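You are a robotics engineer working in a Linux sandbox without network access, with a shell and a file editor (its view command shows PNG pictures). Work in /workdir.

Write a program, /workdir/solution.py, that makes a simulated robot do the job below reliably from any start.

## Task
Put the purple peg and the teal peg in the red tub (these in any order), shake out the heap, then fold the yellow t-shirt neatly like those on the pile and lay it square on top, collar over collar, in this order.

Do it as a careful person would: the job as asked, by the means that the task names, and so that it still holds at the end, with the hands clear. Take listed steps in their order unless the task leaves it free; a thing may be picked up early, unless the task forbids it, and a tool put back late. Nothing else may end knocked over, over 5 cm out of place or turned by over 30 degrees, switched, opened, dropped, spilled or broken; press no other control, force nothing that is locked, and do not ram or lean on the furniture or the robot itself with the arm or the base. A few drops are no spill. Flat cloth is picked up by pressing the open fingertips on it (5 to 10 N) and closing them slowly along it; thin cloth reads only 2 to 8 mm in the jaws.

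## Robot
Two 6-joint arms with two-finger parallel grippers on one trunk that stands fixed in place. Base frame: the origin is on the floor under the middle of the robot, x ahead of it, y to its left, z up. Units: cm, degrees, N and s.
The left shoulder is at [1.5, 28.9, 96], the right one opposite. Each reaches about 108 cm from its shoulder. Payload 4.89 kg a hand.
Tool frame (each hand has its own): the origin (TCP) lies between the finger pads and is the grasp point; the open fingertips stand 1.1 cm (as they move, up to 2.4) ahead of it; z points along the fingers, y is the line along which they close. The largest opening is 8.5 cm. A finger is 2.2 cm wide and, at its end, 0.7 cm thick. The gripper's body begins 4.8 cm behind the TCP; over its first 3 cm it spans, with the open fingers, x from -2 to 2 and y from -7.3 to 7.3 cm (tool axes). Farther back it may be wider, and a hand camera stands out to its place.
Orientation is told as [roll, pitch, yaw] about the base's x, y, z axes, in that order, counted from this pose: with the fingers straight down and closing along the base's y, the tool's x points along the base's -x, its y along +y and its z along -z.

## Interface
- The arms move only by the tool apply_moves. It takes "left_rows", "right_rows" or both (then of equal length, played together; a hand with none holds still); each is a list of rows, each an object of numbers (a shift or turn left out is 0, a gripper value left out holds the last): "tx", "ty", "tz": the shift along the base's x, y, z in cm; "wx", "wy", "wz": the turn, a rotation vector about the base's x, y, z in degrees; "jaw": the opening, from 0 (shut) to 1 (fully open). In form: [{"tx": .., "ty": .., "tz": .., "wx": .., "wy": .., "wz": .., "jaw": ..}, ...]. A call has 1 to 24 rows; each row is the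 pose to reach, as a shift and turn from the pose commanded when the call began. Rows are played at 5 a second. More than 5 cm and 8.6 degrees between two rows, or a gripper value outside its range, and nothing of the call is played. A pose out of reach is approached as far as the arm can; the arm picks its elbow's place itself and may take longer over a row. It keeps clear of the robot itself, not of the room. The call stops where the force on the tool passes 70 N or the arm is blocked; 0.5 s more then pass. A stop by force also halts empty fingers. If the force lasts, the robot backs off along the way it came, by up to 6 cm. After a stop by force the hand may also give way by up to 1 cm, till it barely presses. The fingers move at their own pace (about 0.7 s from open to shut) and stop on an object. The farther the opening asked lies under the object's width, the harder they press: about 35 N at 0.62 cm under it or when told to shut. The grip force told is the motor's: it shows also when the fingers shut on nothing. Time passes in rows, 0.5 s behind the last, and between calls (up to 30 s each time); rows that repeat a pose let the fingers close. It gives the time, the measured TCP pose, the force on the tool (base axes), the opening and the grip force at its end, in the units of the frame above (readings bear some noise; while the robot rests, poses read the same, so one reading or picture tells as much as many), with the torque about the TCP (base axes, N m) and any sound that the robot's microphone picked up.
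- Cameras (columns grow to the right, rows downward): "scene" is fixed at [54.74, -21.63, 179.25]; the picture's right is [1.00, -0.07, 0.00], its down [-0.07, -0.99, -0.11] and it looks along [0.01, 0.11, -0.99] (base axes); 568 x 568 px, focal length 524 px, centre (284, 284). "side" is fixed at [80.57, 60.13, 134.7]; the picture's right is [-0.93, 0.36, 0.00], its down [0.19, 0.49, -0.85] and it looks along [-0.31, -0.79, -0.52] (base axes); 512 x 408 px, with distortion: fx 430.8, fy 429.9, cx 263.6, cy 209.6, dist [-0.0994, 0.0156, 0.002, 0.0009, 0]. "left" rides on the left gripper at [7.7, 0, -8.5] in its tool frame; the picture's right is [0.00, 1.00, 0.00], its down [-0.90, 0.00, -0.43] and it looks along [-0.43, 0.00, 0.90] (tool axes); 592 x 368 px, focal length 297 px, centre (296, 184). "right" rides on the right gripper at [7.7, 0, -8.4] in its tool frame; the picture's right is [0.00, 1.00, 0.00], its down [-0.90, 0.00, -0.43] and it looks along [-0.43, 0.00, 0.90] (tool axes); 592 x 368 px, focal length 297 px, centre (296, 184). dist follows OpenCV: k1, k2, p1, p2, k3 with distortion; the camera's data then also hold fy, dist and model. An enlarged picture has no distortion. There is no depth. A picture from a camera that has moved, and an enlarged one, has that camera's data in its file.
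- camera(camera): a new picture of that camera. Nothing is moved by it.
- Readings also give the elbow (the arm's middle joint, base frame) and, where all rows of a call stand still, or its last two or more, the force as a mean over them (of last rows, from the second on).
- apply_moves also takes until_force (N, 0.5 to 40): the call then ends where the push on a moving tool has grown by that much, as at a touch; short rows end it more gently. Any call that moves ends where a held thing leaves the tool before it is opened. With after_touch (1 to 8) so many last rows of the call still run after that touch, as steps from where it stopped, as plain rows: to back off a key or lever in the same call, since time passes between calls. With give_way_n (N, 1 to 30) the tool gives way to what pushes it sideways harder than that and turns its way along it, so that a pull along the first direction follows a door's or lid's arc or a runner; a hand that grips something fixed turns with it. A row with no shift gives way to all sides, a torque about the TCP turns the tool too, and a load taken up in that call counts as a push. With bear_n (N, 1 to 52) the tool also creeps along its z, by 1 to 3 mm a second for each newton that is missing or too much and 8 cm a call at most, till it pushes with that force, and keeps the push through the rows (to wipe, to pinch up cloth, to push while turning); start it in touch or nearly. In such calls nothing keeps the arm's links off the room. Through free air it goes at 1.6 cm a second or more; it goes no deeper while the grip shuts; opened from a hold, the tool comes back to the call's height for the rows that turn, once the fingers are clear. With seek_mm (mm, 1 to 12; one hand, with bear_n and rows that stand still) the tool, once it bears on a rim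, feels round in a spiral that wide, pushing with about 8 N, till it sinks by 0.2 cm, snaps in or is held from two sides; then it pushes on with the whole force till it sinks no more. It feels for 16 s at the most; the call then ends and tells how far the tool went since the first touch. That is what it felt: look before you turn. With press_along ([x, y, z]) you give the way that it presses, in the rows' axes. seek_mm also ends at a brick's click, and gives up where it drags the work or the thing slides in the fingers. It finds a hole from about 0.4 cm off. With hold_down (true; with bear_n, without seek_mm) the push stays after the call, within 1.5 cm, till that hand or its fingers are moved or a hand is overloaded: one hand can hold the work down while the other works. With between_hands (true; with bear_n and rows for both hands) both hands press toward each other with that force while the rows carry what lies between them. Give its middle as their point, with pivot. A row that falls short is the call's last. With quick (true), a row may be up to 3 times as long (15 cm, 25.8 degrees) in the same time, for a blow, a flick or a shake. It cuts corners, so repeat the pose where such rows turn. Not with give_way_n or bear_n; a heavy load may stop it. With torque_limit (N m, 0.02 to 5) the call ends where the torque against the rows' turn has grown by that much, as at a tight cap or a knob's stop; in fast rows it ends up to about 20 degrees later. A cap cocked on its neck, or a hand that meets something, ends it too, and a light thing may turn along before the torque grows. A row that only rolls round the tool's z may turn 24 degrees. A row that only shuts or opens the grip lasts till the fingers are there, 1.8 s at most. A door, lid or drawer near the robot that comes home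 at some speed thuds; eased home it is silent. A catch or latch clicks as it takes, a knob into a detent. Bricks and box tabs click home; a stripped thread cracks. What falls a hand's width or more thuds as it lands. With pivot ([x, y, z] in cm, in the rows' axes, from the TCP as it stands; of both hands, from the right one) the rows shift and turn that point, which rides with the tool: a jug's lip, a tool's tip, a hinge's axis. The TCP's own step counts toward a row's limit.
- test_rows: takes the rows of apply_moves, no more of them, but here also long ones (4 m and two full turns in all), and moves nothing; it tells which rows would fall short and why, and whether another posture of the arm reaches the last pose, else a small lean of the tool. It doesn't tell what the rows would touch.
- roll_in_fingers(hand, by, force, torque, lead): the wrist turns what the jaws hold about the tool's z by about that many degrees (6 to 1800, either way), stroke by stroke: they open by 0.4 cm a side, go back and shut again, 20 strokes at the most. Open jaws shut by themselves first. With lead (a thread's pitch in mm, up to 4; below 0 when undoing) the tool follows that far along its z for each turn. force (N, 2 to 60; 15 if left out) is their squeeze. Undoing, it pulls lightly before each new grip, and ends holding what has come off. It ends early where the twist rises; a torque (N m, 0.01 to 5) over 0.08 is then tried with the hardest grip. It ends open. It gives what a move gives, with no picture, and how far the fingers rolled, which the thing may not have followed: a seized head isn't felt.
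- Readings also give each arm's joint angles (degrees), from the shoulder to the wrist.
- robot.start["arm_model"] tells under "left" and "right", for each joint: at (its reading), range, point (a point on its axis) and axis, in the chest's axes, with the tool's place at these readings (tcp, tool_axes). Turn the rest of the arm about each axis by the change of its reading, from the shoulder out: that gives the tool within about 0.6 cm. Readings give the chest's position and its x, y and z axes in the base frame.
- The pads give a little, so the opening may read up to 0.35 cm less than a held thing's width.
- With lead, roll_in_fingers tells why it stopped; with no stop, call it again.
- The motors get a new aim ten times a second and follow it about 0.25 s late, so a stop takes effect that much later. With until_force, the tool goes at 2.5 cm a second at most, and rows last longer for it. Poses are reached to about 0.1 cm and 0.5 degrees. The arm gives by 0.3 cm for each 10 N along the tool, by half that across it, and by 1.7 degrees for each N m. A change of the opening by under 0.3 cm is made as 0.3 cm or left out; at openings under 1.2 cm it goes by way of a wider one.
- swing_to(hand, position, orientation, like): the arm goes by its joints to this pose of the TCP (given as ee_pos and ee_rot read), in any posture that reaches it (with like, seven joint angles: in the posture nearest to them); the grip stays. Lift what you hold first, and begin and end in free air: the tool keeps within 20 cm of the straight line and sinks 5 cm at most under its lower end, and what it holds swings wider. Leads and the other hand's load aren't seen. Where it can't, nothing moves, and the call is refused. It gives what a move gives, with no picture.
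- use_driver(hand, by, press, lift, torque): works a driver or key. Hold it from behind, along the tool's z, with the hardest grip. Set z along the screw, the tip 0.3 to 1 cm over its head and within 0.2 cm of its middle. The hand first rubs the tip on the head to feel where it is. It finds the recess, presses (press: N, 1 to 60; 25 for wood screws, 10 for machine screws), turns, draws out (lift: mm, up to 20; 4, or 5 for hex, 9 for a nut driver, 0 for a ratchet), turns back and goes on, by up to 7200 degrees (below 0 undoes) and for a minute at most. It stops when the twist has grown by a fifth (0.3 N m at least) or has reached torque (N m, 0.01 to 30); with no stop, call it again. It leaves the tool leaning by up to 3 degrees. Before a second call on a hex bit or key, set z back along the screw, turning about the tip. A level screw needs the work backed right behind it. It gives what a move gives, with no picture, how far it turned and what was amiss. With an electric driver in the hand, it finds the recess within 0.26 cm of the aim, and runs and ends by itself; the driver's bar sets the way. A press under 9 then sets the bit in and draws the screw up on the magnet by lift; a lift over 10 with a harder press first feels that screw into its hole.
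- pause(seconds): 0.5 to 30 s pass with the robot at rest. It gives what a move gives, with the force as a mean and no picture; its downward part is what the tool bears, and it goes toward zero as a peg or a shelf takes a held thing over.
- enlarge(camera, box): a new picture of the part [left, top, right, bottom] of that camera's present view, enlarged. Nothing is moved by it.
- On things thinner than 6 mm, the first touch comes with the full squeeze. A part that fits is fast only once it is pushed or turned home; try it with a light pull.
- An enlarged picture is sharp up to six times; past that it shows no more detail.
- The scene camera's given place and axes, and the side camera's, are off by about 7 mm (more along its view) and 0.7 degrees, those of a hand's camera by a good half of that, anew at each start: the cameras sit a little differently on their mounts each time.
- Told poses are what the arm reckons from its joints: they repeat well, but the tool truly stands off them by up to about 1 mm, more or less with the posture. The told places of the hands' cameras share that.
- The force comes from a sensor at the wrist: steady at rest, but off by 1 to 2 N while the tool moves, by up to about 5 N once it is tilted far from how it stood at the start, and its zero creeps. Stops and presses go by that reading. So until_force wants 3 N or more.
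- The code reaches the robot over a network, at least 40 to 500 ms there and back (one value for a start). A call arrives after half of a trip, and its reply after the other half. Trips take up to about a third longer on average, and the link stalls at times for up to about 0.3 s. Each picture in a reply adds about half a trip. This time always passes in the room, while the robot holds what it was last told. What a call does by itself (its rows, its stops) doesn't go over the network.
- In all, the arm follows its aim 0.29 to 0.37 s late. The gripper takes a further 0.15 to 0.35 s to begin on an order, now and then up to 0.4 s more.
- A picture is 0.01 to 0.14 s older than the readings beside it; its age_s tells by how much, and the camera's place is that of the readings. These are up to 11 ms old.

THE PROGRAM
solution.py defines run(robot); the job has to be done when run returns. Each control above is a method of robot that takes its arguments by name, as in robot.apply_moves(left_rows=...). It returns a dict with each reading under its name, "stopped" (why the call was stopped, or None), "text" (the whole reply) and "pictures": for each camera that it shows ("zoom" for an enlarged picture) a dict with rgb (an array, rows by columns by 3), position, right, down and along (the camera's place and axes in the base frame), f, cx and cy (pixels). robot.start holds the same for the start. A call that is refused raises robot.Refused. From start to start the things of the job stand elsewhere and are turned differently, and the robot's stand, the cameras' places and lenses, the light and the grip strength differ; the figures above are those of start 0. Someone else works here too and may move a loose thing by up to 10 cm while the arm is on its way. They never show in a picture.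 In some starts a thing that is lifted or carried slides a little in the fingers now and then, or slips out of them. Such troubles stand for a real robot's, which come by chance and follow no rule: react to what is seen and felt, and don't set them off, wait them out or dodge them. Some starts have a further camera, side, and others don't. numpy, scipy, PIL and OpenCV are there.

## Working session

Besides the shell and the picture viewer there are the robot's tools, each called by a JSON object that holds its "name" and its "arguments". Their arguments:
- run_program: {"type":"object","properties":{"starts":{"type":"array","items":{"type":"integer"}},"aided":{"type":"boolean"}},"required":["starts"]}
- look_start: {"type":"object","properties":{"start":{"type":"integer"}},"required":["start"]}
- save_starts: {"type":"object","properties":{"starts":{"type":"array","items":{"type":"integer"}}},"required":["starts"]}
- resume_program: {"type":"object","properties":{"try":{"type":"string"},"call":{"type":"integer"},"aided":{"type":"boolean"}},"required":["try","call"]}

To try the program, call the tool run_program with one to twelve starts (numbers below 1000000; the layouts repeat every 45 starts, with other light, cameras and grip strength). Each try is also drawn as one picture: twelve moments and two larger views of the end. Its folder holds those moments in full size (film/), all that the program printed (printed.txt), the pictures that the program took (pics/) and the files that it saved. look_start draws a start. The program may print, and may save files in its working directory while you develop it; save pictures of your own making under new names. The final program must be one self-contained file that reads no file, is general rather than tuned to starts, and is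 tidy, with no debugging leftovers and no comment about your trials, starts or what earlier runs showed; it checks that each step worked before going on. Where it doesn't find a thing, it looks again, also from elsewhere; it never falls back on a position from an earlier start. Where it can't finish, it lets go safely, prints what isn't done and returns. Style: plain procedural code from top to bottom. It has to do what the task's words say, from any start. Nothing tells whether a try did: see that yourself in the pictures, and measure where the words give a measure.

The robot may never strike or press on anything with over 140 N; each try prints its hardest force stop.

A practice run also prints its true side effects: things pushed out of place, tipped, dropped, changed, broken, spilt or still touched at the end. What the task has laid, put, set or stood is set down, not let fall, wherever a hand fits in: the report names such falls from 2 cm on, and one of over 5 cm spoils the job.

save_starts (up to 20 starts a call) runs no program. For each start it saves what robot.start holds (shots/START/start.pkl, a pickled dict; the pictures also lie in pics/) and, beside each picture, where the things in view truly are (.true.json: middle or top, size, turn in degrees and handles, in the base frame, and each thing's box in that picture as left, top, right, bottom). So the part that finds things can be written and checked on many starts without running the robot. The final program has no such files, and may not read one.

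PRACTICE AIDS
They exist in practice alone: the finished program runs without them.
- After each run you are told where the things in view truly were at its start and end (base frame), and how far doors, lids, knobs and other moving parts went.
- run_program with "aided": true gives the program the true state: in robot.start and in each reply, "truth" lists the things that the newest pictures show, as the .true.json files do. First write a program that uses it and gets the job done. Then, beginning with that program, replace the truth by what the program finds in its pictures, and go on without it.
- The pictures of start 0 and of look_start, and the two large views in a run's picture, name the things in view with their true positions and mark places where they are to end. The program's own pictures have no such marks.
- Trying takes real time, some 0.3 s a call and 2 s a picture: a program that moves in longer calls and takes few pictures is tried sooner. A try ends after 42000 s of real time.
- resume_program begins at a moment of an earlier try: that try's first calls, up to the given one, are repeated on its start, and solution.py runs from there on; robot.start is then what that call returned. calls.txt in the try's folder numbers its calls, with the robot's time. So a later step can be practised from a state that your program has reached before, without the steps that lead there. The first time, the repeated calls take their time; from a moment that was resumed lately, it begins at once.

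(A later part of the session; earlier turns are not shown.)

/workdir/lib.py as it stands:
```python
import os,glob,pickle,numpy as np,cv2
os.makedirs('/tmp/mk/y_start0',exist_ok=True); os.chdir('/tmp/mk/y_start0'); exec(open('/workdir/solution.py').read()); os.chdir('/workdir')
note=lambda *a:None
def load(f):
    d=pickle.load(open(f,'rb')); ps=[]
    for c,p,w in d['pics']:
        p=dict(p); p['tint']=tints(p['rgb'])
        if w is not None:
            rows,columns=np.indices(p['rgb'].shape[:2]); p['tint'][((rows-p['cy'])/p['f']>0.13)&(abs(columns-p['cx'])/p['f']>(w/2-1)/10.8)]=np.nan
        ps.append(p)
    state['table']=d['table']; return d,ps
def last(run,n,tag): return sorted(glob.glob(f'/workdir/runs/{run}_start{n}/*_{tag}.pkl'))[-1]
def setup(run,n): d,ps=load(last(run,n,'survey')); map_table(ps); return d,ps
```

```bash
cd /workdir && cat src/p/2_arm.py; cat /tmp/reg.py; cat /tmp/cal3.py
```

```text
# ---------------------------------------------------------------- the arms

def pose(place, height, yaw, lean=(0, 0), opening=0.0):
    """A pose at a height over the table."""
    return np.array([place[0], place[1], state["table"] + height, yaw, lean[0], lean[1], opening], float)


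def shifted(start, by=(0, 0), up=0.0, opening=None):
    moved = start + np.array([by[0], by[1], up, 0, 0, 0, 0])
    if opening is not None:
        moved[6] = opening
    return moved


def tool_axes(poses):
    zero = np.zeros(len(poses))
    lean = Rotation.from_rotvec(np.radians(np.column_stack([poses[:, 5], -poses[:, 4], zero])))
    roll = Rotation.from_rotvec(np.radians(np.column_stack([zero, zero, poses[:, 3]])))
    return (lean * roll).as_matrix() @ FINGERS_DOWN


def finger_shortening(opening):
    """How far the fingertips draw back as the jaws open."""
    return 5.7 - np.sqrt(5.7 ** 2 - (opening / 2 - 0.5) ** 2)


def turned_pose(tips, turn, near_yaw, opening):
    """The pose of a hand that is turned so from pointing straight down."""
    fingers = turn.apply([0, 0, -1])
    lean = unit(fingers[:2]) * np.degrees(np.arccos(np.clip(-fingers[2], -1, 1)))
    roll = Rotation.from_rotvec(np.radians([lean[1], -lean[0], 0])).inv() * turn
    return np.array([*tips, near_yaw + wrap(np.degrees(roll.as_rotvec()[2]) - near_yaw), *lean, opening])


def measured_pose(hand, near_yaw):
    reply = state["reply"]
    turn = Rotation.from_euler("xyz", reply[hand + "_ee_rot"], degrees=True)
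    tips = reply[hand + "_ee_pos"] + turn.apply([0, 0, -FINGER_LENGTH])
    return turned_pose(tips, turn, near_yaw, min(reply[hand + "_width"], FULL_OPENING))


def arm_balls(hand, poses):
    """For each pose: the middles of the balls that cover the arm, and by how many cm it is
    out of reach or too near the table and the things on it."""
    axes = tool_axes(poses)
    fingers = axes[:, :, 2]
    flange = poses[:, :3] - TOOL_LENGTH * fingers - ARM_FOOT[hand]
    distance = np.maximum(np.hypot(flange[:, 0], flange[:, 1]), WRIST_OFFSET)
    bearing = np.arctan2(flange[:, 1], flange[:, 0]) + SIDE[hand] * np.arcsin(WRIST_OFFSET / distance)
    normal = np.column_stack([-np.sin(bearing), np.cos(bearing), 0 * bearing])
    inward = -SIDE[hand] * normal
    link = unit(np.cross(fingers, normal))
    wrist = flange - WRIST_LINK * link - WRIST_OFFSET * inward
    stretch = np.linalg.norm(wrist, axis=1, keepdims=True)
    along = (UPPER_ARM ** 2 - FOREARM ** 2 + stretch ** 2) / (2 * stretch)
    elbow = unit(wrist) * along + np.cross(unit(wrist), normal) * np.sqrt(np.maximum(UPPER_ARM ** 2 - along ** 2, 0))
    knuckle = axes[:, :, 1] * (2.0 + 0.32 * poses[:, 6:])
    parts = np.stack([elbow, wrist - elbow, inward, link, fingers, axes[:, :, 0], knuckle], 1)
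    balls = ARM_FOOT[hand] + BALLS[:, :7] @ parts

    roll = np.arctan2((axes[:, :, 1] * link).sum(1), (axes[:, :, 1] * np.cross(link, fingers)).sum(1))
    strain = np.maximum(stretch[:, 0] - MAX_STRETCH, 0) * 3 + np.maximum(np.degrees(abs(roll)) - MAX_ROLL, 0)
    low = balls[:, LOW_BALLS]
    gap = np.full(low.shape[:2], 99.0)
    for height, distances in state["obstacles"]:
        above = np.maximum(low[..., 2] - state["table"] - height, 0)
        gap = np.minimum(gap, np.hypot(np.maximum(map_value(distances, low), 0), above))
    return balls, strain + np.maximum(BALLS[LOW_BALLS, 7] + 0.6 - gap, 0).max(1)


def reach_to(hand, places):
    return np.linalg.norm(places - ARM_FOOT[hand][:2], axis=-1)


def within_reach(hand, places, radius=MAX_REACH):
    """The places, drawn toward the arm's foot where they lie too far from it."""
    foot = ARM_FOOT[hand][:2]
    return foot + (places - foot) * np.minimum(radius / reach_to(hand, places), 1)[..., None]


def overlap(balls, other_balls):
    """By how many cm the two arms come too near each other."""
    gaps = np.linalg.norm(balls[:, :, None] - other_balls[:, None], axis=-1) - BALLS[:, 7, None] - BALLS[:, 7]
    return np.maximum(-gaps.min((1, 2)), 0)


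def choose(options):
    """From each hand's (poses, costs), the cheapest poses that are in reach and clear."""
    wanted = list(options)
    options = {hand: options.get(hand, (state[hand][None], np.zeros(1))) for hand in HANDS}
    balls, costs, strains, best = {}, {}, {}, {}
    for hand, (poses, cost) in options.items():
        balls[hand], strains[hand] = arm_balls(hand, poses)
        costs[hand] = cost + 40 * strains[hand]
        best[hand] = costs[hand].argmin()
    for weight in (0.3, 1, 4, 30):
        if not overlap(*[balls[hand][best[hand]][None] for hand in HANDS])[0]:
            break
        for hand, other in (HANDS, HANDS[::-1]):
            few = np.argsort(costs[hand])[:250]
            best[hand] = few[(costs[hand][few] + weight * overlap(balls[hand][few], balls[other][best[other]][None])).argmin()]
    tight(options, balls, strains, best)  #dev
    return {hand: options[hand][0][best[hand]] for hand in wanted}


def leaning(wish, before=None):
    """Options for choose: the wished pose with any lean, the nearer the wish and the pose before the cheaper."""
    steps = np.arange(-70, 71, 5.0)
    poses = np.tile(wish, (len(steps) ** 2, 1))
    poses[:, 4:6] += np.stack(np.meshgrid(steps, steps), -1).reshape(-1, 2)
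    poses = poses[np.hypot(poses[:, 4], poses[:, 5]) <= 75]
    cost = ((poses[:, 4:6] - wish[4:6]) ** 2).sum(1) / 400
    if before is not None:
        cost += ((poses[:, 4:6] - before[4:6]) ** 2).sum(1) / 600
    return poses, cost


def pitched(place, height, yaws, opening, lean=(0, 0)):
    """Options for choose: poses with both fingertips at a height, the nearer the wished lean the cheaper."""
    poses = np.array([pose(place + 0.6 * np.sin(np.radians(2 * pitch)) * heading(yaw),
                           height + 1.1 * abs(np.sin(np.radians(pitch))), yaw, pitch * heading(yaw), opening)
                      for yaw in yaws for pitch in range(-44, 61, 4)])
    return poses, ((poses[:, 4:6] - lean) ** 2).sum(1) / 400 + (wrap(poses[:, 3] - yaws[0], 180) / 15) ** 2 + abs(poses[:, 3]) / 1e4


def with_leans(wishes):
    """A run of wished poses, each given the lean that keeps it in reach and clear."""
    goals, before = [], state
    for wish in wishes:
        before = choose({hand: leaning(wish[hand], before.get(hand)) for hand in wish})
        goals.append(before)
    return goals


def tcp_and_turn(poses):
    axes = tool_axes(poses)
    return poses[:, :3] - FINGER_LENGTH * axes[:, :, 2], Rotation.from_matrix(axes)


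def rows_through(goals, pace=4.5):
    """Each hand's poses, one for each row, on straight legs through the goals."""
    now = {hand: state[hand] for hand in HANDS if any(hand in goal for goal in goals)}
    rows = {hand: [] for hand in now}
    for goal in goals:
        count = 1
        for hand in goal:
            places, turns = tcp_and_turn(np.linspace(now[hand], goal[hand], 9))
            step = np.linalg.norm(np.diff(places, axis=0), axis=1).max() / pace
            turn = np.degrees((turns[1:] * turns[:-1].inv()).magnitude()).max() / 8.2
            count = max(count, int(np.ceil(8 * max(step, turn))))
        for hand in now:
            leg = np.linspace(now[hand], goal.get(hand, now[hand]), count + 1)[1:]
            leg[:, 6] = leg[-1, 6]
            rows[hand] += list(leg)
            now[hand] = leg[-1]
    return {hand: np.array(poses) for hand, poses in rows.items()}


def play(rows, **options):
    """Plays the rows. Returns why they ended early, or None."""
    for first in range(0, len(next(iter(rows.values()))), 24):
        arguments = {}
        for hand in rows:
            poses = np.vstack([state[hand], rows[hand][first:first + 24]])
            places, turns = tcp_and_turn(poses)
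            steps = np.hstack([places[1:] - places[0], np.degrees((turns[1:] * turns[0].inv()).as_rotvec())])
            arguments[hand + "_rows"] = [dict(zip(("tx", "ty", "tz", "wx", "wy", "wz"), step)) for step in steps.tolist()]
            for row, was, opening in zip(arguments[hand + "_rows"], poses[:, 6], poses[1:, 6]):
                if opening != was:
                    row["jaw"] = float(opening / FULL_OPENING)
            state[hand] = poses[-1]
        reply = state["reply"] = state["robot"].apply_moves(**arguments, **options)
        brief(reply, len(poses) - 1, options)  #dev
        reached = {hand: measured_pose(hand, state[hand][3]) for hand in rows}
        trouble = reply["stopped"]
        if not trouble and any(np.linalg.norm(reached[hand][:3] - state[hand][:3]) > 1.5 for hand in rows):
            trouble = "a hand fell short of its goal"
        if trouble:
            for hand in rows:
                gripping = state[hand][6] < 1.4 and reached[hand][6] < 2.4
                state[hand] = shifted(reached[hand], opening=state[hand][6] if gripping else None)
            return trouble
    return None


def move(*goals, pace=4.5):
    trouble = play(rows_through(goals, pace))
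    if trouble:
        raise Mishap(trouble)


def tightness(rows):
    """The worst want of reach or room along the rows, in cm."""
    shapes = [arm_balls(hand, rows.get(hand, state[hand][None])) for hand in HANDS]
    return (overlap(shapes[0][0], shapes[1][0]) + shapes[0][1] + shapes[1][1]).max()


def parked(hand):
    return np.array([52, 36 * SIDE[hand], state["table"] + 38, 0, 0, 0, state[hand][6]])


def raised(poses):
    """The poses lifted to the height at which hands cross the table."""
    return choose({hand: leaning(shifted(low, up=max(state["table"] + CRUISE - low[2], 0))) for hand, low in poses.items()})


def travel(goal):
    """Takes hands up, across the table and down to the goal, by a way that keeps the arms apart."""
    start, above = raised({hand: state[hand] for hand in goal}), raised(goal)
    ways = [[above]]
    for hand in goal:
        aside = shifted(start[hand], (0, 12 * SIDE[hand]))
        ways += [[{hand: above[hand]}, above], [{hand: aside}, above], [{**above, hand: parked(hand)}, above]]
    ways.append([{hand: parked(hand) for hand in goal}, above])
    ways = [distinct([start, *way, goal]) for way in ways]
    if ways[0]:
        move(*min(ways, key=lambda way: round(tightness(rows_through(way)), 1) + 0.01 * len(way)))


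def distinct(goals):
    """The goals without those that change nothing."""
    now, kept = {hand: state[hand] for hand in HANDS}, []
    for goal in goals:
        if any(abs(goal[hand] - now[hand]).max() > 0.01 for hand in goal):
            kept.append(goal)
            now.update(goal)
    return kept


def feel(above, depth):
    """Lowers the shut right hand from a pose until it touches. Returns the height of what it touched."""
    travel({"left": parked("left"), "right": above})
    if not play(rows_through([{"right": shifted(above, up=-depth)}], 2.0), until_force=4):
        raise GiveUp("nothing was felt where a top was seen")
    touched = state["right"][2] - 0.7 * np.sin(np.radians(np.hypot(*above[4:6])))
    move({"right": above})
    return touched


def holds(hand):
    return state[hand][6] < 1.4 and state["reply"][hand + "_width"] > HELD_WIDTH


def hold_cloth(hands):
    return all(holds(hand) and state["reply"][hand + "_width"] < THICKEST_CLOTH for hand in hands)


def check_grip(hands):
    if not hold_cloth(hands):
        raise Mishap("the cloth slipped out of the fingers")


import numpy as np
np.set_printoptions(precision=2,suppress=True,linewidth=200)
r=np.load('/tmp/rows.npy'); names='k e sw miss y ang mx my et shove ls le run n gx gy cx cy kx ky togo'.split(); 
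for title,sel in (('18+19 first',(r[:,0]==0)&(r[:,12]>=18)),('all first',r[:,0]==0),('all',r[:,0]>=0)):
    d={k:r[sel,i] for i,k in enumerate(names)}; d['T']=(d['y']+d['ang'])/2; d['dl']=d['ls']-d['le']; d['dlp']=np.maximum(d['dl']-10,0); d['r17']=(d['run']==17)*1.; d['swp']=np.maximum(d['sw'],0); d['swn']=np.minimum(d['sw'],0)
    print(title,sel.sum())
    for cols in (['e','sw','miss'],['e','sw','miss','dl'],['e','sw','dl'],['e','sw','miss','ls'],['e','sw','miss','ls','le'],['e','sw','miss','dlp'],['e','swp','swn','miss','dl']):
        X=np.c_[np.ones(sel.sum()),np.array([d[c] for c in cols]).T]; w=np.linalg.lstsq(X,d['T'],rcond=None)[0]; print('  ',cols,w,'res %.2f'%(d['T']-X@w).std())
d={k:r[:,i] for i,k in enumerate(names)}
for i in np.argsort(d['ls']-d['le']):
    if d['k'][i]==0: print(int(d['n'][i]),'e %5.1f sw %4.1f miss %4.1f ls %4.1f le %4.1f  y %5.1f ang %5.1f T %5.1f'%(*[d[k][i] for k in 'e sw miss ls le y ang'.split()],(d['y'][i]+d['ang'][i])/2),'mid-goal+corner',np.array([d['mx'][i]-d['gx'][i]+d['kx'][i],d['my'][i]-d['gy'][i]+d['ky'][i]]),np.array([d['cx'][i]-d['gx'][i]+d['kx'][i],d['cy'][i]-d['gy'][i]+d['ky'][i]]))
import re,glob,sys,pickle,numpy as np
exec(open('/workdir/lib.py').read())
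np.set_printoptions(precision=2,suppress=True,linewidth=200)
def arr(s): return np.array([float(x) for x in s.split()])
rows=[]
for run in sys.argv[1].split(','):
 for dn in sorted(glob.glob(f'/workdir/runs/{run}_start*')):
  n=dn.split('start')[-1]
  LL=open(dn+'/log.txt').read(); parts=LL.split('TRUTH laid'); fs=sorted(glob.glob(dn+'/*_laid.pkl'))
  if not fs: continue
  setup(run,n)
  for k,f in enumerate(fs):
    L=parts[k]+'TRUTH laid'+parts[k+1].split('\n')[0]
    pf=[g for g in sorted(glob.glob(dn+'/*_pile.pkl')) if g<f][-1]
    b=pickle.load(open(pf,'rb'))['truth']['folded blue t-shirt']
    c,ax=np.array(b['centre'][:2]),heading(b['yaw']+90); R=axes_of(ax)
    B=re.findall(r'\nbundle \{origin:\[(.*?)\] axis:<(.*?)> width:(\S+) length:(\S+) middle:\[(.*?)\]',L)[-1]
    TB=re.findall(r'TRUTH bundle \{centre:\[(.*?)\].*?neck:\[(.*?)\]',L)[-1]
    TL=re.findall(r'TRUTH laid \{centre:\[(.*?)\].*?neck:\[(.*?)\]',L)[-1]
    TD=re.findall(r'TRUTH drag \{centre:\[(.*?)\].*?neck:\[(.*?)\]',L)[-1]
    D=re.findall(r'\ndrag \[(.*?)\] \[(.*?)\] held \[(.*?)\] stop \[(.*?)\] (\S+) (\S+) (\S+)',L)[-1]
    E=re.findall(r'DRAG \[(.*?)\] error (\S+) miss (\S+) swerve (\S+)',L)[-1]
    END=arr(re.findall(r'\nEND \[(.*?)\]',L)[-1])
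    bax=float(B[1]); held=arr(D[2])[:2]; goal=END[:2]; stop=arr(D[3])
    Rb=axes_of(heading(bax)); c0,n0=[Rb@(arr(t)[:2]-held) for t in TB]; c1,n1=[R@(arr(t)[:2]-goal) for t in TL]
    cd,nd=[axes_of(heading(bax+float(D[4])))@(arr(t)[:2]-stop) for t in TD]
    y=(angle_of(c1)-angle_of(c0)+angle_of(n1)-angle_of(n0))/2; et=(angle_of(cd)-angle_of(c0)+angle_of(nd)-angle_of(n0))/2
    d,ps=load(f); m=find_folded(ps,d['pile']['height']+1.2); P=(cells(m)-c)@R.T; lo,hi=np.percentile(P,(1,99),0); la=measure_shirt(m,ax)
    b1=d['truth']['folded blue t-shirt']; sh=R@(np.array(b1['centre'][:2])-c)
    e,miss,sw=[float(x) for x in E[1:]]; ang=wrap(angle_of(la['axis'])-angle_of(ax)); mid=(lo+hi)/2; tc=R@(arr(TL[0])[:2]-c)
    print(run,n.ljust(3),k,'e %5.1f true e %5.1f'%(e,et),'sw %4.1f miss %4.1f'%(sw,miss),'pred %4.1f'%(e+miss+4.1*sw),'y %5.1f ang %5.1f'%(y,ang),'mid',mid,'size',hi-lo,'true c',tc,'bundle %.1f %.1f'%(float(B[3]),float(B[2])),'shove',sh,'lean',arr(E[0])[4:6],'goal',R@(goal-c))
    rows.append([k,e,sw,miss,y,ang,*mid,et,np.hypot(*sh),np.hypot(*arr(E[0])[4:6]),np.hypot(*END[4:6]),int(run),int(n),*(R@(goal-c)),*tc,*arr(D[0]),float(D[6])])
rows=np.array(rows); np.save('/tmp/rows.npy',rows)
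for sel,name in ((rows[:,0]==0,'first'),(rows[:,0]>=0,'all')):
  r=rows[sel]; X=np.c_[np.ones(len(r)),r[:,1:4]]
  for j,t in ((4,'y'),(5,'ang'),(6,'mid x'),(7,'mid y')):
    w=np.linalg.lstsq(X,r[:,j],rcond=None)[0]; print(name,t,'mean %.2f sd %.2f'%(r[:,j].mean(),r[:,j].std()),w,'res %.2f'%(r[:,j]-X@w).std())
```

```bash
cd /workdir && python3 /tmp/cal3.py 017,018,019 2>&1 | cut -c1-260; python3 /tmp/reg.py
```

```text
017 26  0 e -13.4 true e -16.1 sw  2.5 miss  3.0 pred  0.0 y  -5.5 ang  -4.1 mid [-1.51 -0.4 ] size [21.1  15.81] true c [-1.05 -0.37] bundle 24.4 15.4 shove [-4.58 -0.72] lean [46.5 11.3] goal [-10.94  -5.42]
017 26  1 e -16.7 true e -20.9 sw  3.7 miss  1.6 pred -0.0 y  -1.0 ang   2.7 mid [-1.09  1.48] size [21.93 17.28] true c [-1.36  1.02] bundle 23.3 17.2 shove [0. 0.] lean [33.4  7.8] goal [-10.51  -5.48]
017 27  0 e  -3.4 true e  -6.3 sw  0.6 miss  1.1 pred -0.0 y   1.8 ang   8.0 mid [-1.54  2.29] size [22.38 17.54] true c [-2.01  1.31] bundle 24.4 17.5 shove [0. 0.] lean [17.8  9.2] goal [-11.52  -5.88]
017 27  1 e  -1.4 true e   2.3 sw  0.2 miss  0.7 pred -0.0 y   3.4 ang   5.3 mid [-0.81  2.08] size [21.01 19.59] true c [-0.73  1.34] bundle 21.4 18.1 shove [0. 0.] lean [18.6  7.3] goal [-9.66 -5.76]
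017 28  0 e -14.9 true e -20.5 sw  3.4 miss  1.1 pred  0.0 y  -3.5 ang   1.4 mid [-0.82  0.69] size [22.61 19.2 ] true c [-1.86  0.5 ] bundle 23.8 19.0 shove [-0.21 -0.08] lean [38.4  7.8] goal [-10.88  -6.54]
017 28  1 e -10.4 true e -16.3 sw  2.3 miss  0.9 pred  0.0 y   0.4 ang   8.1 mid [-0.47  2.19] size [20.18 22.74] true c [-0.98  1.15] bundle 21.8 22.0 shove [0. 0.] lean [38.6  7.4] goal [-9.17 -7.49]
017 29  0 e -21.8 true e -24.3 sw  3.2 miss  8.7 pred -0.0 y   5.8 ang   9.5 mid [-0.89  1.18] size [21.89 18.75] true c [-0.93  1.67] bundle 22.7 17.2 shove [0. 0.] lean [44.2  9.1] goal [-10.64  -3.86]
017 29  1 e -12.0 true e -22.7 sw  1.3 miss  6.7 pred  0.0 y   0.1 ang   9.8 mid [-1.12  0.4 ] size [18.84 21.29] true c [-1.53  0.54] bundle 22.2 20.9 shove [0. 0.] lean [45.  13.2] goal [-10.43  -4.86]
017 315 0 e  -6.2 true e  -8.8 sw  1.3 miss  1.0 pred  0.0 y   0.2 ang   6.4 mid [-1.72  1.34] size [22.22 20.03] true c [-1.9  1.2] bundle 24.0 18.8 shove [-0.08 -0.06] lean [23.1  8.6] goal [-10.68  -6.92]
017 315 1 e  -2.1 true e  -0.3 sw  0.4 miss  0.5 pred -0.0 y   0.8 ang   3.7 mid [-1.57  1.34] size [20.91 22.6 ] true c [-1.46  1.78] bundle 22.2 21.4 shove [0. 0.] lean [23.7  7. ] goal [-9.64 -7.64]
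017 318 0 e  -8.3 true e  -9.4 sw -0.7 miss 11.0 pred -0.0 y   6.5 ang   9.3 mid [-1.77  1.39] size [22.97 17.21] true c [-3.07  0.87] bundle 23.7 15.2 shove [-0.06 -0.08] lean [47.2 10.2] goal [-10.6  -5.4]
017 318 1 e -17.2 true e -22.6 sw  2.1 miss  8.7 pred -0.0 y  -6.6 ang   4.3 mid [1.5  0.76] size [21.55 18.48] true c [1.76 1.57] bundle 23.1 17.6 shove [0. 0.] lean [48.4  7.9] goal [-8.93 -6.  ]
017 319 0 e -22.3 true e -27.4 sw  5.1 miss  1.6 pred  0.0 y  -1.5 ang   1.4 mid [-0.77  0.73] size [22.41 18.21] true c [-1.57  1.26] bundle 23.3 17.8 shove [-1.35 -0.43] lean [29.5  4.6] goal [-10.38  -6.62]
017 319 1 e  -6.5 true e  -8.2 sw  1.4 miss  0.8 pred  0.0 y  -3.7 ang   0.4 mid [-0.81  0.03] size [20.55 20.1 ] true c [-0.85  0.69] bundle 21.8 20.3 shove [-2.9  -1.51] lean [24.5  4.4] goal [-9.37 -7.6 ]
017 323 0 e  -7.8 true e -11.2 sw  1.7 miss  0.8 pred  0.0 y  -2.5 ang   2.7 mid [-1.35  1.03] size [19.97 17.66] true c [-1.72  1.26] bundle 21.8 18.2 shove [0. 0.] lean [23.2  8.2] goal [-10.14  -6.72]
017 323 1 e  -1.9 true e  -2.6 sw  0.3 miss  0.6 pred  0.0 y  -4.3 ang   3.0 mid [-0.28  1.2 ] size [19.71 21.25] true c [-0.16  1.63] bundle 20.3 20.8 shove [0. 0.] lean [19.2  5.5] goal [-8.31 -7.07]
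017 326 0 e -10.5 true e -12.8 sw -0.4 miss 12.2 pred  0.0 y  -1.7 ang   6.5 mid [-2.24 -0.08] size [22.53 18.36] true c [-2.98 -1.05] bundle 24.2 17.5 shove [-0.06 -0.08] lean [45.8 12.3] goal [-11.22  -6.43]
017 326 1 e  -6.4 true e -10.2 sw -1.6 miss 12.8 pred  0.0 y   3.0 ang   5.1 mid [-0.32  2.21] size [20.67 22.55] true c [-1.07  2.26] bundle 21.5 19.9 shove [-0.06 -0.08] lean [42.6 14.6] goal [-8.64 -6.95]
017 329 0 e -22.6 true e -19.9 sw  5.0 miss  2.2 pred  0.0 y   0.2 ang   2.3 mid [-1.75 -0.06] size [22.08 17.8 ] true c [-1.48  0.09] bundle 22.9 16.2 shove [-0.04 -0.09] lean [38.4  7.8] goal [-11.14  -6.03]
017 329 1 e -22.1 true e -21.8 sw  5.0 miss  1.8 pred -0.0 y  -2.1 ang   2.7 mid [-2.24  0.08] size [21.49 17.71] true c [-1.81  0.34] bundle 22.2 17.0 shove [0. 0.] lean [38.7  7. ] goal [-10.76  -6.41]
017 335 0 e  -4.6 true e  -7.5 sw  0.9 miss  0.8 pred  0.0 y  -5.9 ang   0.1 mid [-0.56  0.22] size [19.83 18.62] true c [-0.13  0.29] bundle 22.7 18.7 shove [-5.72 -2.32] lean [18.2  8.4] goal [-9.85 -6.85]
017 335 1 e   0.9 true e   1.1 sw -0.4 miss  0.7 pred  0.0 y  -1.2 ang   6.5 mid [1.11 1.66] size [19.18 22.75] true c [-0.38  1.1 ] bundle 21.2 21.4 shove [0. 0.] lean [19.8  2.9] goal [-8.3 -7.4]
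017 337 0 e -11.9 true e -16.4 sw  2.6 miss  1.1 pred -0.0 y  -5.6 ang   1.2 mid [ 0.56 -0.24] size [22.27 18.92] true c [-0.    0.22] bundle 22.8 18.1 shove [-0.49 -0.32] lean [24.3  0.3] goal [-9.86 -6.98]
017 337 1 e  -7.8 true e -15.5 sw  1.6 miss  1.2 pred -0.0 y  -3.6 ang   3.4 mid [0.75 0.87] size [20.94 21.73] true c [0.08 0.72] bundle 21.6 21.5 shove [0. 0.] lean [25.   0.7] goal [-8.55 -7.55]
018 363 0 e -20.1 true e -20.6 sw  1.7 miss  6.6 pred -6.4 y   3.3 ang   8.4 mid [-2.08  1.15] size [21.61 17.11] true c [-2.29  0.43] bundle 23.0 16.6 shove [-0.06 -0.08] lean [58.3  8.1] goal [-10.19  -6.2 ]
018 368 0 e  -5.1 true e  -9.3 sw -0.1 miss  1.2 pred -4.1 y  -5.2 ang  -0.3 mid [ 0.3  -0.38] size [22.09 17.51] true c [-0.64 -0.19] bundle 23.4 17.2 shove [-0.07 -0.07] lean [23.   8.7] goal [-9.21 -6.4 ]
018 369 0 e -18.1 true e -24.6 sw  3.2 miss  1.3 pred -3.5 y  -6.9 ang  -0.9 mid [ 1.65 -0.52] size [21.   18.37] true c [0.64 0.01] bundle 21.3 17.7 shove [0. 0.] lean [29.  11.1] goal [-7.98 -6.96]
018 371 0 e -12.7 true e -17.2 sw -1.5 miss 15.9 pred -3.0 y   2.5 ang   8.3 mid [-1.01 -0.26] size [22.09 19.14] true c [-1.14 -0.04] bundle 23.8 17.9 shove [-0.45 -0.79] lean [56.8 10.8] goal [-10.25  -7.14]
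018 373 0 e -12.4 true e -18.3 sw  1.8 miss  1.4 pred -3.9 y  -4.7 ang   0.3 mid [0.38 0.56] size [21.6  18.73] true c [0.12 0.16] bundle 22.8 18.8 shove [0. 0.] lean [24.5  4.6] goal [-9.27 -6.34]
018 376 0 e  -6.0 true e  -9.0 sw  0.2 miss  1.1 pred -4.0 y  -5.8 ang  -0.4 mid [ 0.63 -0.6 ] size [22.15 17.5 ] true c [ 0.28 -0.03] bundle 23.9 16.6 shove [0. 0.] lean [27.7  9.3] goal [-9.66 -6.15]
018 377 0 e  -0.6 true e  -5.6 sw -1.1 miss  1.0 pred -4.2 y  -8.0 ang   5.4 mid [ 0.93 -0.33] size [20.55 17.48] true c [ 0.21 -0.7 ] bundle 22.7 17.0 shove [0. 0.] lean [17.5  9.6] goal [-8.31 -6.11]
018 380 0 e -12.9 true e -15.2 sw  2.0 miss  1.1 pred -3.7 y  -4.8 ang   0.5 mid [ 1.48 -0.47] size [21.12 18.08] true c [1.   0.09] bundle 22.3 17.8 shove [-0.07 -0.07] lean [18.3  8.1] goal [-8.67 -7.26]
018 385 0 e -16.8 true e -17.3 sw  2.2 miss  3.2 pred -4.7 y   1.1 ang   7.5 mid [0.88 1.16] size [20.88 17.99] true c [-0.19  0.5 ] bundle 22.4 17.3 shove [0. 0.] lean [57.4  9.8] goal [-8.65 -6.56]
018 386 0 e -20.8 true e -20.0 sw  4.1 miss  0.8 pred -3.1 y   4.0 ang   9.3 mid [-0.43  1.7 ] size [20.62 18.48] true c [-0.1   1.48] bundle 21.9 17.8 shove [0. 0.] lean [43.2  8.3] goal [-9.01 -6.73]
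018 389 0 e -35.2 true e -47.5 sw  5.5 miss  4.6 pred -8.1 y  -0.2 ang   3.5 mid [-1.23  0.95] size [22.13 16.87] true c [-1.1   0.29] bundle 22.8 16.8 shove [0. 0.] lean [53.7  4.6] goal [-10.23  -3.04]
019 406 0 e -10.2 true e -14.4 sw  1.2 miss  1.3 pred -3.9 y  -3.0 ang   1.2 mid [0.2 0.2] size [22.31 18.15] true c [-0.5   0.34] bundle 24.2 17.6 shove [0. 0.] lean [28.   8.6] goal [-9.72 -6.18]
019 407 0 e  -3.3 true e  -7.2 sw -0.4 miss  1.0 pred -4.1 y  -5.1 ang   4.1 mid [ 1.88 -0.41] size [20.92 18.21] true c [0.28 0.3 ] bundle 22.3 18.7 shove [-0.08 -0.05] lean [37.5 14.7] goal [-8.8  -7.38]
019 408 0 e  -8.7 true e -13.5 sw -1.5 miss 11.5 pred -3.4 y   6.5 ang   9.4 mid [-0.54  1.7 ] size [21.61 17.52] true c [-1.35  0.86] bundle 24.3 15.4 shove [0. 0.] lean [57.1 10.3] goal [-9.15 -5.96]
019 409 0 e -18.0 true e -21.6 sw  3.1 miss  1.6 pred -3.7 y  -3.7 ang  -1.4 mid [ 1.92 -1.07] size [21.91 17.43] true c [ 1.03 -0.43] bundle 22.8 17.0 shove [0. 0.] lean [29.6  4.2] goal [-8.68 -7.12]
019 416 0 e -10.2 true e -11.4 sw -1.5 miss 16.8 pred  0.5 y   9.8 ang   9.4 mid [-0.4   2.74] size [22.64 19.58] true c [-1.22  1.38] bundle 24.4 16.7 shove [0. 0.] lean [55.8 12.3] goal [-10.22  -6.42]
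019 416 1 e  -4.2 true e  -3.7 sw -1.5 miss 12.9 pred  2.5 y  10.9 ang  12.6 mid [-1.26  3.33] size [20.11 20.5 ] true c [-1.15  1.82] bundle 22.4 19.9 shove [0. 0.] lean [52.2 15.1] goal [-8.75 -7.61]
019 420 0 e -12.9 true e -26.7 sw  1.8 miss  1.5 pred -3.9 y  -7.3 ang  -2.0 mid [ 0.42 -1.14] size [21.72 17.47] true c [ 0.3  -0.81] bundle 24.0 17.7 shove [0. 0.] lean [29.7  3.7] goal [-9.44 -6.66]
019 424 0 e -12.3 true e -14.7 sw  1.9 miss  0.8 pred -3.5 y  -6.6 ang  -2.2 mid [ 1.34 -0.16] size [21.75 17.75] true c [0.55 0.44] bundle 23.3 18.5 shove [0. 0.] lean [18.8  6.8] goal [-9.51 -7.27]
019 426 0 e   0.2 true e   0.3 sw -1.1 miss  0.5 pred -4.0 y  -4.4 ang   2.8 mid [-0.27  0.57] size [20.17 17.8 ] true c [-0.35  0.28] bundle 22.4 17.7 shove [-2.36 -1.32] lean [22.4  9.8] goal [-9.21 -6.5 ]
019 426 1 e  -6.3 true e  -2.1 sw  0.5 miss  0.5 pred -3.6 y  -1.6 ang   3.0 mid [0.72 1.4 ] size [20.9  19.58] true c [0.49 1.27] bundle 21.1 19.2 shove [0. 0.] lean [23.   8.7] goal [-8.27 -6.92]
019 431 0 e -20.9 true e -25.3 sw  3.8 miss  1.6 pred -3.6 y   3.0 ang   7.1 mid [-0.46  1.05] size [21.14 18.04] true c [-0.22  0.35] bundle 23.3 16.8 shove [0. 0.] lean [42.8  9.1] goal [-8.8  -6.38]
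019 434 0 e -31.2 true e -40.6 sw  5.4 miss  4.5 pred -4.7 y  -3.3 ang  -0.4 mid [ 0.83 -0.76] size [22.02 17.98] true c [ 1.36 -0.4 ] bundle 23.7 17.7 shove [0. 0.] lean [54.   4.3] goal [-9.27 -4.26]
first y mean -1.53 sd 4.60 [-4.82  0.2   1.32  0.98] res 3.14
first ang mean 3.46 sd 4.09 [ 1.97  0.03 -0.08  0.52] res 3.26
first mid x mean -0.24 sd 1.18 [-0.19 -0.2  -0.94 -0.31] res 0.98
first mid y mean 0.42 sd 0.95 [0.39 0.1  0.4  0.16] res 0.87
all y mean -1.19 sd 4.49 [-3.15  0.33  1.5   0.96] res 3.38
all ang mean 3.93 sd 3.90 [3.17 0.22 0.62 0.64] res 3.11
all mid x mean -0.29 sd 1.15 [-0.16 -0.19 -0.9  -0.27] res 1.00
all mid y mean 0.70 sd 1.03 [0.95 0.17 0.61 0.21] res 0.88
18+19 first 21
   ['e', 'sw', 'miss'] [-2.1   0.03  0.35  0.71] res 3.01
   ['e', 'sw', 'miss', 'dl'] [-2.88  0.22  0.82  0.26  0.29] res 1.86
   ['e', 'sw', 'dl'] [-3.72 -0.01 -0.23  0.3 ] res 1.89
   ['e', 'sw', 'miss', 'ls'] [-5.86  0.78  2.79  0.66  0.28] res 2.17
   ['e', 'sw', 'miss', 'ls', 'le'] [-3.59  0.35  1.29  0.32  0.3  -0.24] res 1.84
   ['e', 'sw', 'miss', 'dlp'] [-1.38  0.23  1.05  0.27  0.36] res 1.71
   ['e', 'swp', 'swn', 'miss', 'dl'] [-4.5   0.2   1.34 -2.64 -0.04  0.32] res 1.53
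all first 33
   ['e', 'sw', 'miss'] [-1.42  0.11  0.62  0.75] res 3.06
   ['e', 'sw', 'miss', 'dl'] [-1.65  0.2   0.87  0.65  0.1 ] res 2.95
   ['e', 'sw', 'dl'] [-2.3  -0.27 -1.23  0.13] res 3.23
   ['e', 'sw', 'miss', 'ls'] [-4.06  0.36  1.26  0.6   0.15] res 2.88
   ['e', 'sw', 'miss', 'ls', 'le'] [-4.07  0.36  1.26  0.6   0.15  0.  ] res 2.88
   ['e', 'sw', 'miss', 'dlp'] [-1.28  0.2   0.91  0.59  0.16] res 2.85
   ['e', 'swp', 'swn', 'miss', 'dl'] [-1.8   0.21  1.01  0.35  0.64  0.09] res 2.94
all 47
   ['e', 'sw', 'miss'] [0.01 0.28 1.06 0.8 ] res 3.02
   ['e', 'sw', 'miss', 'dl'] [-0.16  0.35  1.22  0.69  0.09] res 2.93
   ['e', 'sw', 'dl'] [-0.4  -0.13 -1.01  0.14] res 3.24
   ['e', 'sw', 'miss', 'ls'] [-3.44  0.51  1.52  0.54  0.18] res 2.80
   ['e', 'sw', 'miss', 'ls', 'le'] [-3.88  0.52  1.55  0.53  0.18  0.03] res 2.79
   ['e', 'sw', 'miss', 'dlp'] [0.17 0.35 1.26 0.64 0.16] res 2.84
   ['e', 'swp', 'swn', 'miss', 'dl'] [-0.27  0.36  1.33  0.75  0.67  0.09] res 2.93
377 e  -0.6 sw -1.1 miss  1.0 ls 20.0 le 20.0  y  -8.0 ang   5.4 T  -1.3 mid-goal+corner [1.44 0.08] [ 0.73 -0.28]
424 e -12.3 sw  1.9 miss  0.8 ls 20.0 le 20.0  y  -6.6 ang  -2.2 T  -4.4 mid-goal+corner [2.45 0.4 ] [1.66 1.01]
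380 e -12.9 sw  2.0 miss  1.1 ls 20.0 le 20.0  y  -4.8 ang   0.5 T  -2.2 mid-goal+corner [2.05 0.39] [1.56 0.95]
335 e  -4.6 sw  0.9 miss  0.8 ls 20.0 le 20.0  y  -5.9 ang   0.1 T  -2.9 mid-goal+corner [0.98 0.37] [1.42 0.44]
27 e  -3.4 sw  0.6 miss  1.1 ls 20.0 le 20.0  y   1.8 ang   8.0 T   4.9 mid-goal+corner [0.77 2.07] [0.3  1.09]
29 e -21.8 sw  3.2 miss  8.7 ls 45.1 le 44.0  y   5.8 ang   9.5 T   7.7 mid-goal+corner [1.64 2.24] [1.61 2.73]
337 e -11.9 sw  2.6 miss  1.1 ls 24.3 le 20.0  y  -5.6 ang   1.2 T  -2.2 mid-goal+corner [2.22 0.24] [1.66 0.71]
426 e   0.2 sw -1.1 miss  0.5 ls 24.4 le 20.0  y  -4.4 ang   2.8 T  -0.8 mid-goal+corner [1.04 0.67] [0.96 0.38]
323 e  -7.8 sw  1.7 miss  0.8 ls 24.6 le 20.0  y  -2.5 ang   2.7 T   0.1 mid-goal+corner [0.99 1.35] [0.62 1.58]
368 e  -5.1 sw -0.1 miss  1.2 ls 24.6 le 19.9  y  -5.2 ang  -0.3 T  -2.7 mid-goal+corner [0.91 0.02] [-0.03  0.21]
315 e  -6.2 sw  1.3 miss  1.0 ls 24.6 le 20.0  y   0.2 ang   6.4 T   3.3 mid-goal+corner [0.56 1.67] [0.38 1.52]
373 e -12.4 sw  1.8 miss  1.4 ls 24.9 le 20.0  y  -4.7 ang   0.3 T  -2.2 mid-goal+corner [1.44 0.4 ] [ 1.19 -0.  ]
376 e  -6.0 sw  0.2 miss  1.1 ls 29.2 le 20.0  y  -5.8 ang  -0.4 T  -3.1 mid-goal+corner [1.19 0.05] [0.84 0.62]
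406 e -10.2 sw  1.2 miss  1.3 ls 29.3 le 20.0  y  -3.0 ang   1.2 T  -0.9 mid-goal+corner [1.12 0.48] [0.42 0.63]
319 e -22.3 sw  5.1 miss  1.6 ls 29.9 le 20.0  y  -1.5 ang   1.4 T  -0.1 mid-goal+corner [1.51 1.35] [0.71 1.87]
409 e -18.0 sw  3.1 miss  1.6 ls 29.9 le 20.0  y  -3.7 ang  -1.4 T  -2.5 mid-goal+corner [2.1  0.35] [1.21 0.99]
420 e -12.9 sw  1.8 miss  1.5 ls 29.9 le 20.0  y  -7.3 ang  -2.0 T  -4.6 mid-goal+corner [ 1.26 -0.58] [ 1.14 -0.25]
434 e -31.2 sw  5.4 miss  4.5 ls 54.2 le 43.9  y  -3.3 ang  -0.4 T  -1.8 mid-goal+corner [1.1 0.3] [1.64 0.66]
407 e  -3.3 sw -0.4 miss  1.0 ls 40.3 le 30.0  y  -5.1 ang   4.1 T  -0.5 mid-goal+corner [2.78 0.27] [1.18 0.98]
369 e -18.1 sw  3.2 miss  1.3 ls 31.1 le 20.0  y  -6.9 ang  -0.9 T  -3.9 mid-goal+corner [2.03 0.05] [1.02 0.57]
389 e -35.2 sw  5.5 miss  4.6 ls 53.9 le 39.5  y  -0.2 ang   3.5 T   1.6 mid-goal+corner [0.39 0.99] [0.52 0.33]
329 e -22.6 sw  5.0 miss  2.2 ls 39.2 le 20.0  y   0.2 ang   2.3 T   1.2 mid-goal+corner [0.99 0.56] [1.26 0.71]
28 e -14.9 sw  3.4 miss  1.1 ls 39.2 le 20.0  y  -3.5 ang   1.4 T  -1.0 mid-goal+corner [1.06 0.72] [0.02 0.54]
326 e -10.5 sw -0.4 miss 12.2 ls 47.4 le 25.0  y  -1.7 ang   6.5 T   2.4 mid-goal+corner [0.09 0.25] [-0.66 -0.71]
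318 e  -8.3 sw -0.7 miss 11.0 ls 48.3 le 25.0  y   6.5 ang   9.3 T   7.9 mid-goal+corner [0.23 1.79] [-1.07  1.27]
431 e -20.9 sw  3.8 miss  1.6 ls 43.8 le 20.0  y   3.0 ang   7.1 T   5.0 mid-goal+corner [0.04 2.13] [0.28 1.43]
386 e -20.8 sw  4.1 miss  0.8 ls 44.0 le 20.0  y   4.0 ang   9.3 T   6.6 mid-goal+corner [1.08 2.24] [1.41 2.02]
26 e -13.4 sw  2.5 miss  3.0 ls 47.9 le 20.0  y  -5.5 ang  -4.1 T  -4.8 mid-goal+corner [ 0.33 -0.07] [ 0.78 -0.05]
371 e -12.7 sw -1.5 miss 15.9 ls 57.8 le 25.0  y   2.5 ang   8.3 T   5.4 mid-goal+corner [0.55 0.88] [0.41 1.1 ]
408 e  -8.7 sw -1.5 miss 11.5 ls 58.0 le 25.0  y   6.5 ang   9.4 T   7.9 mid-goal+corner [-0.59  2.86] [-1.4   2.02]
385 e -16.8 sw  2.2 miss  3.2 ls 58.2 le 25.0  y   1.1 ang   7.5 T   4.3 mid-goal+corner [1.72 1.72] [0.65 1.06]
416 e -10.2 sw -1.5 miss 16.8 ls 57.1 le 20.0  y   9.8 ang   9.4 T   9.6 mid-goal+corner [-0.08  3.65] [-0.9  2.3]
363 e -20.1 sw  1.7 miss  6.6 ls 58.9 le 20.0  y   3.3 ang   8.4 T   5.8 mid-goal+corner [-0.19  1.45] [-0.4   0.72]
```

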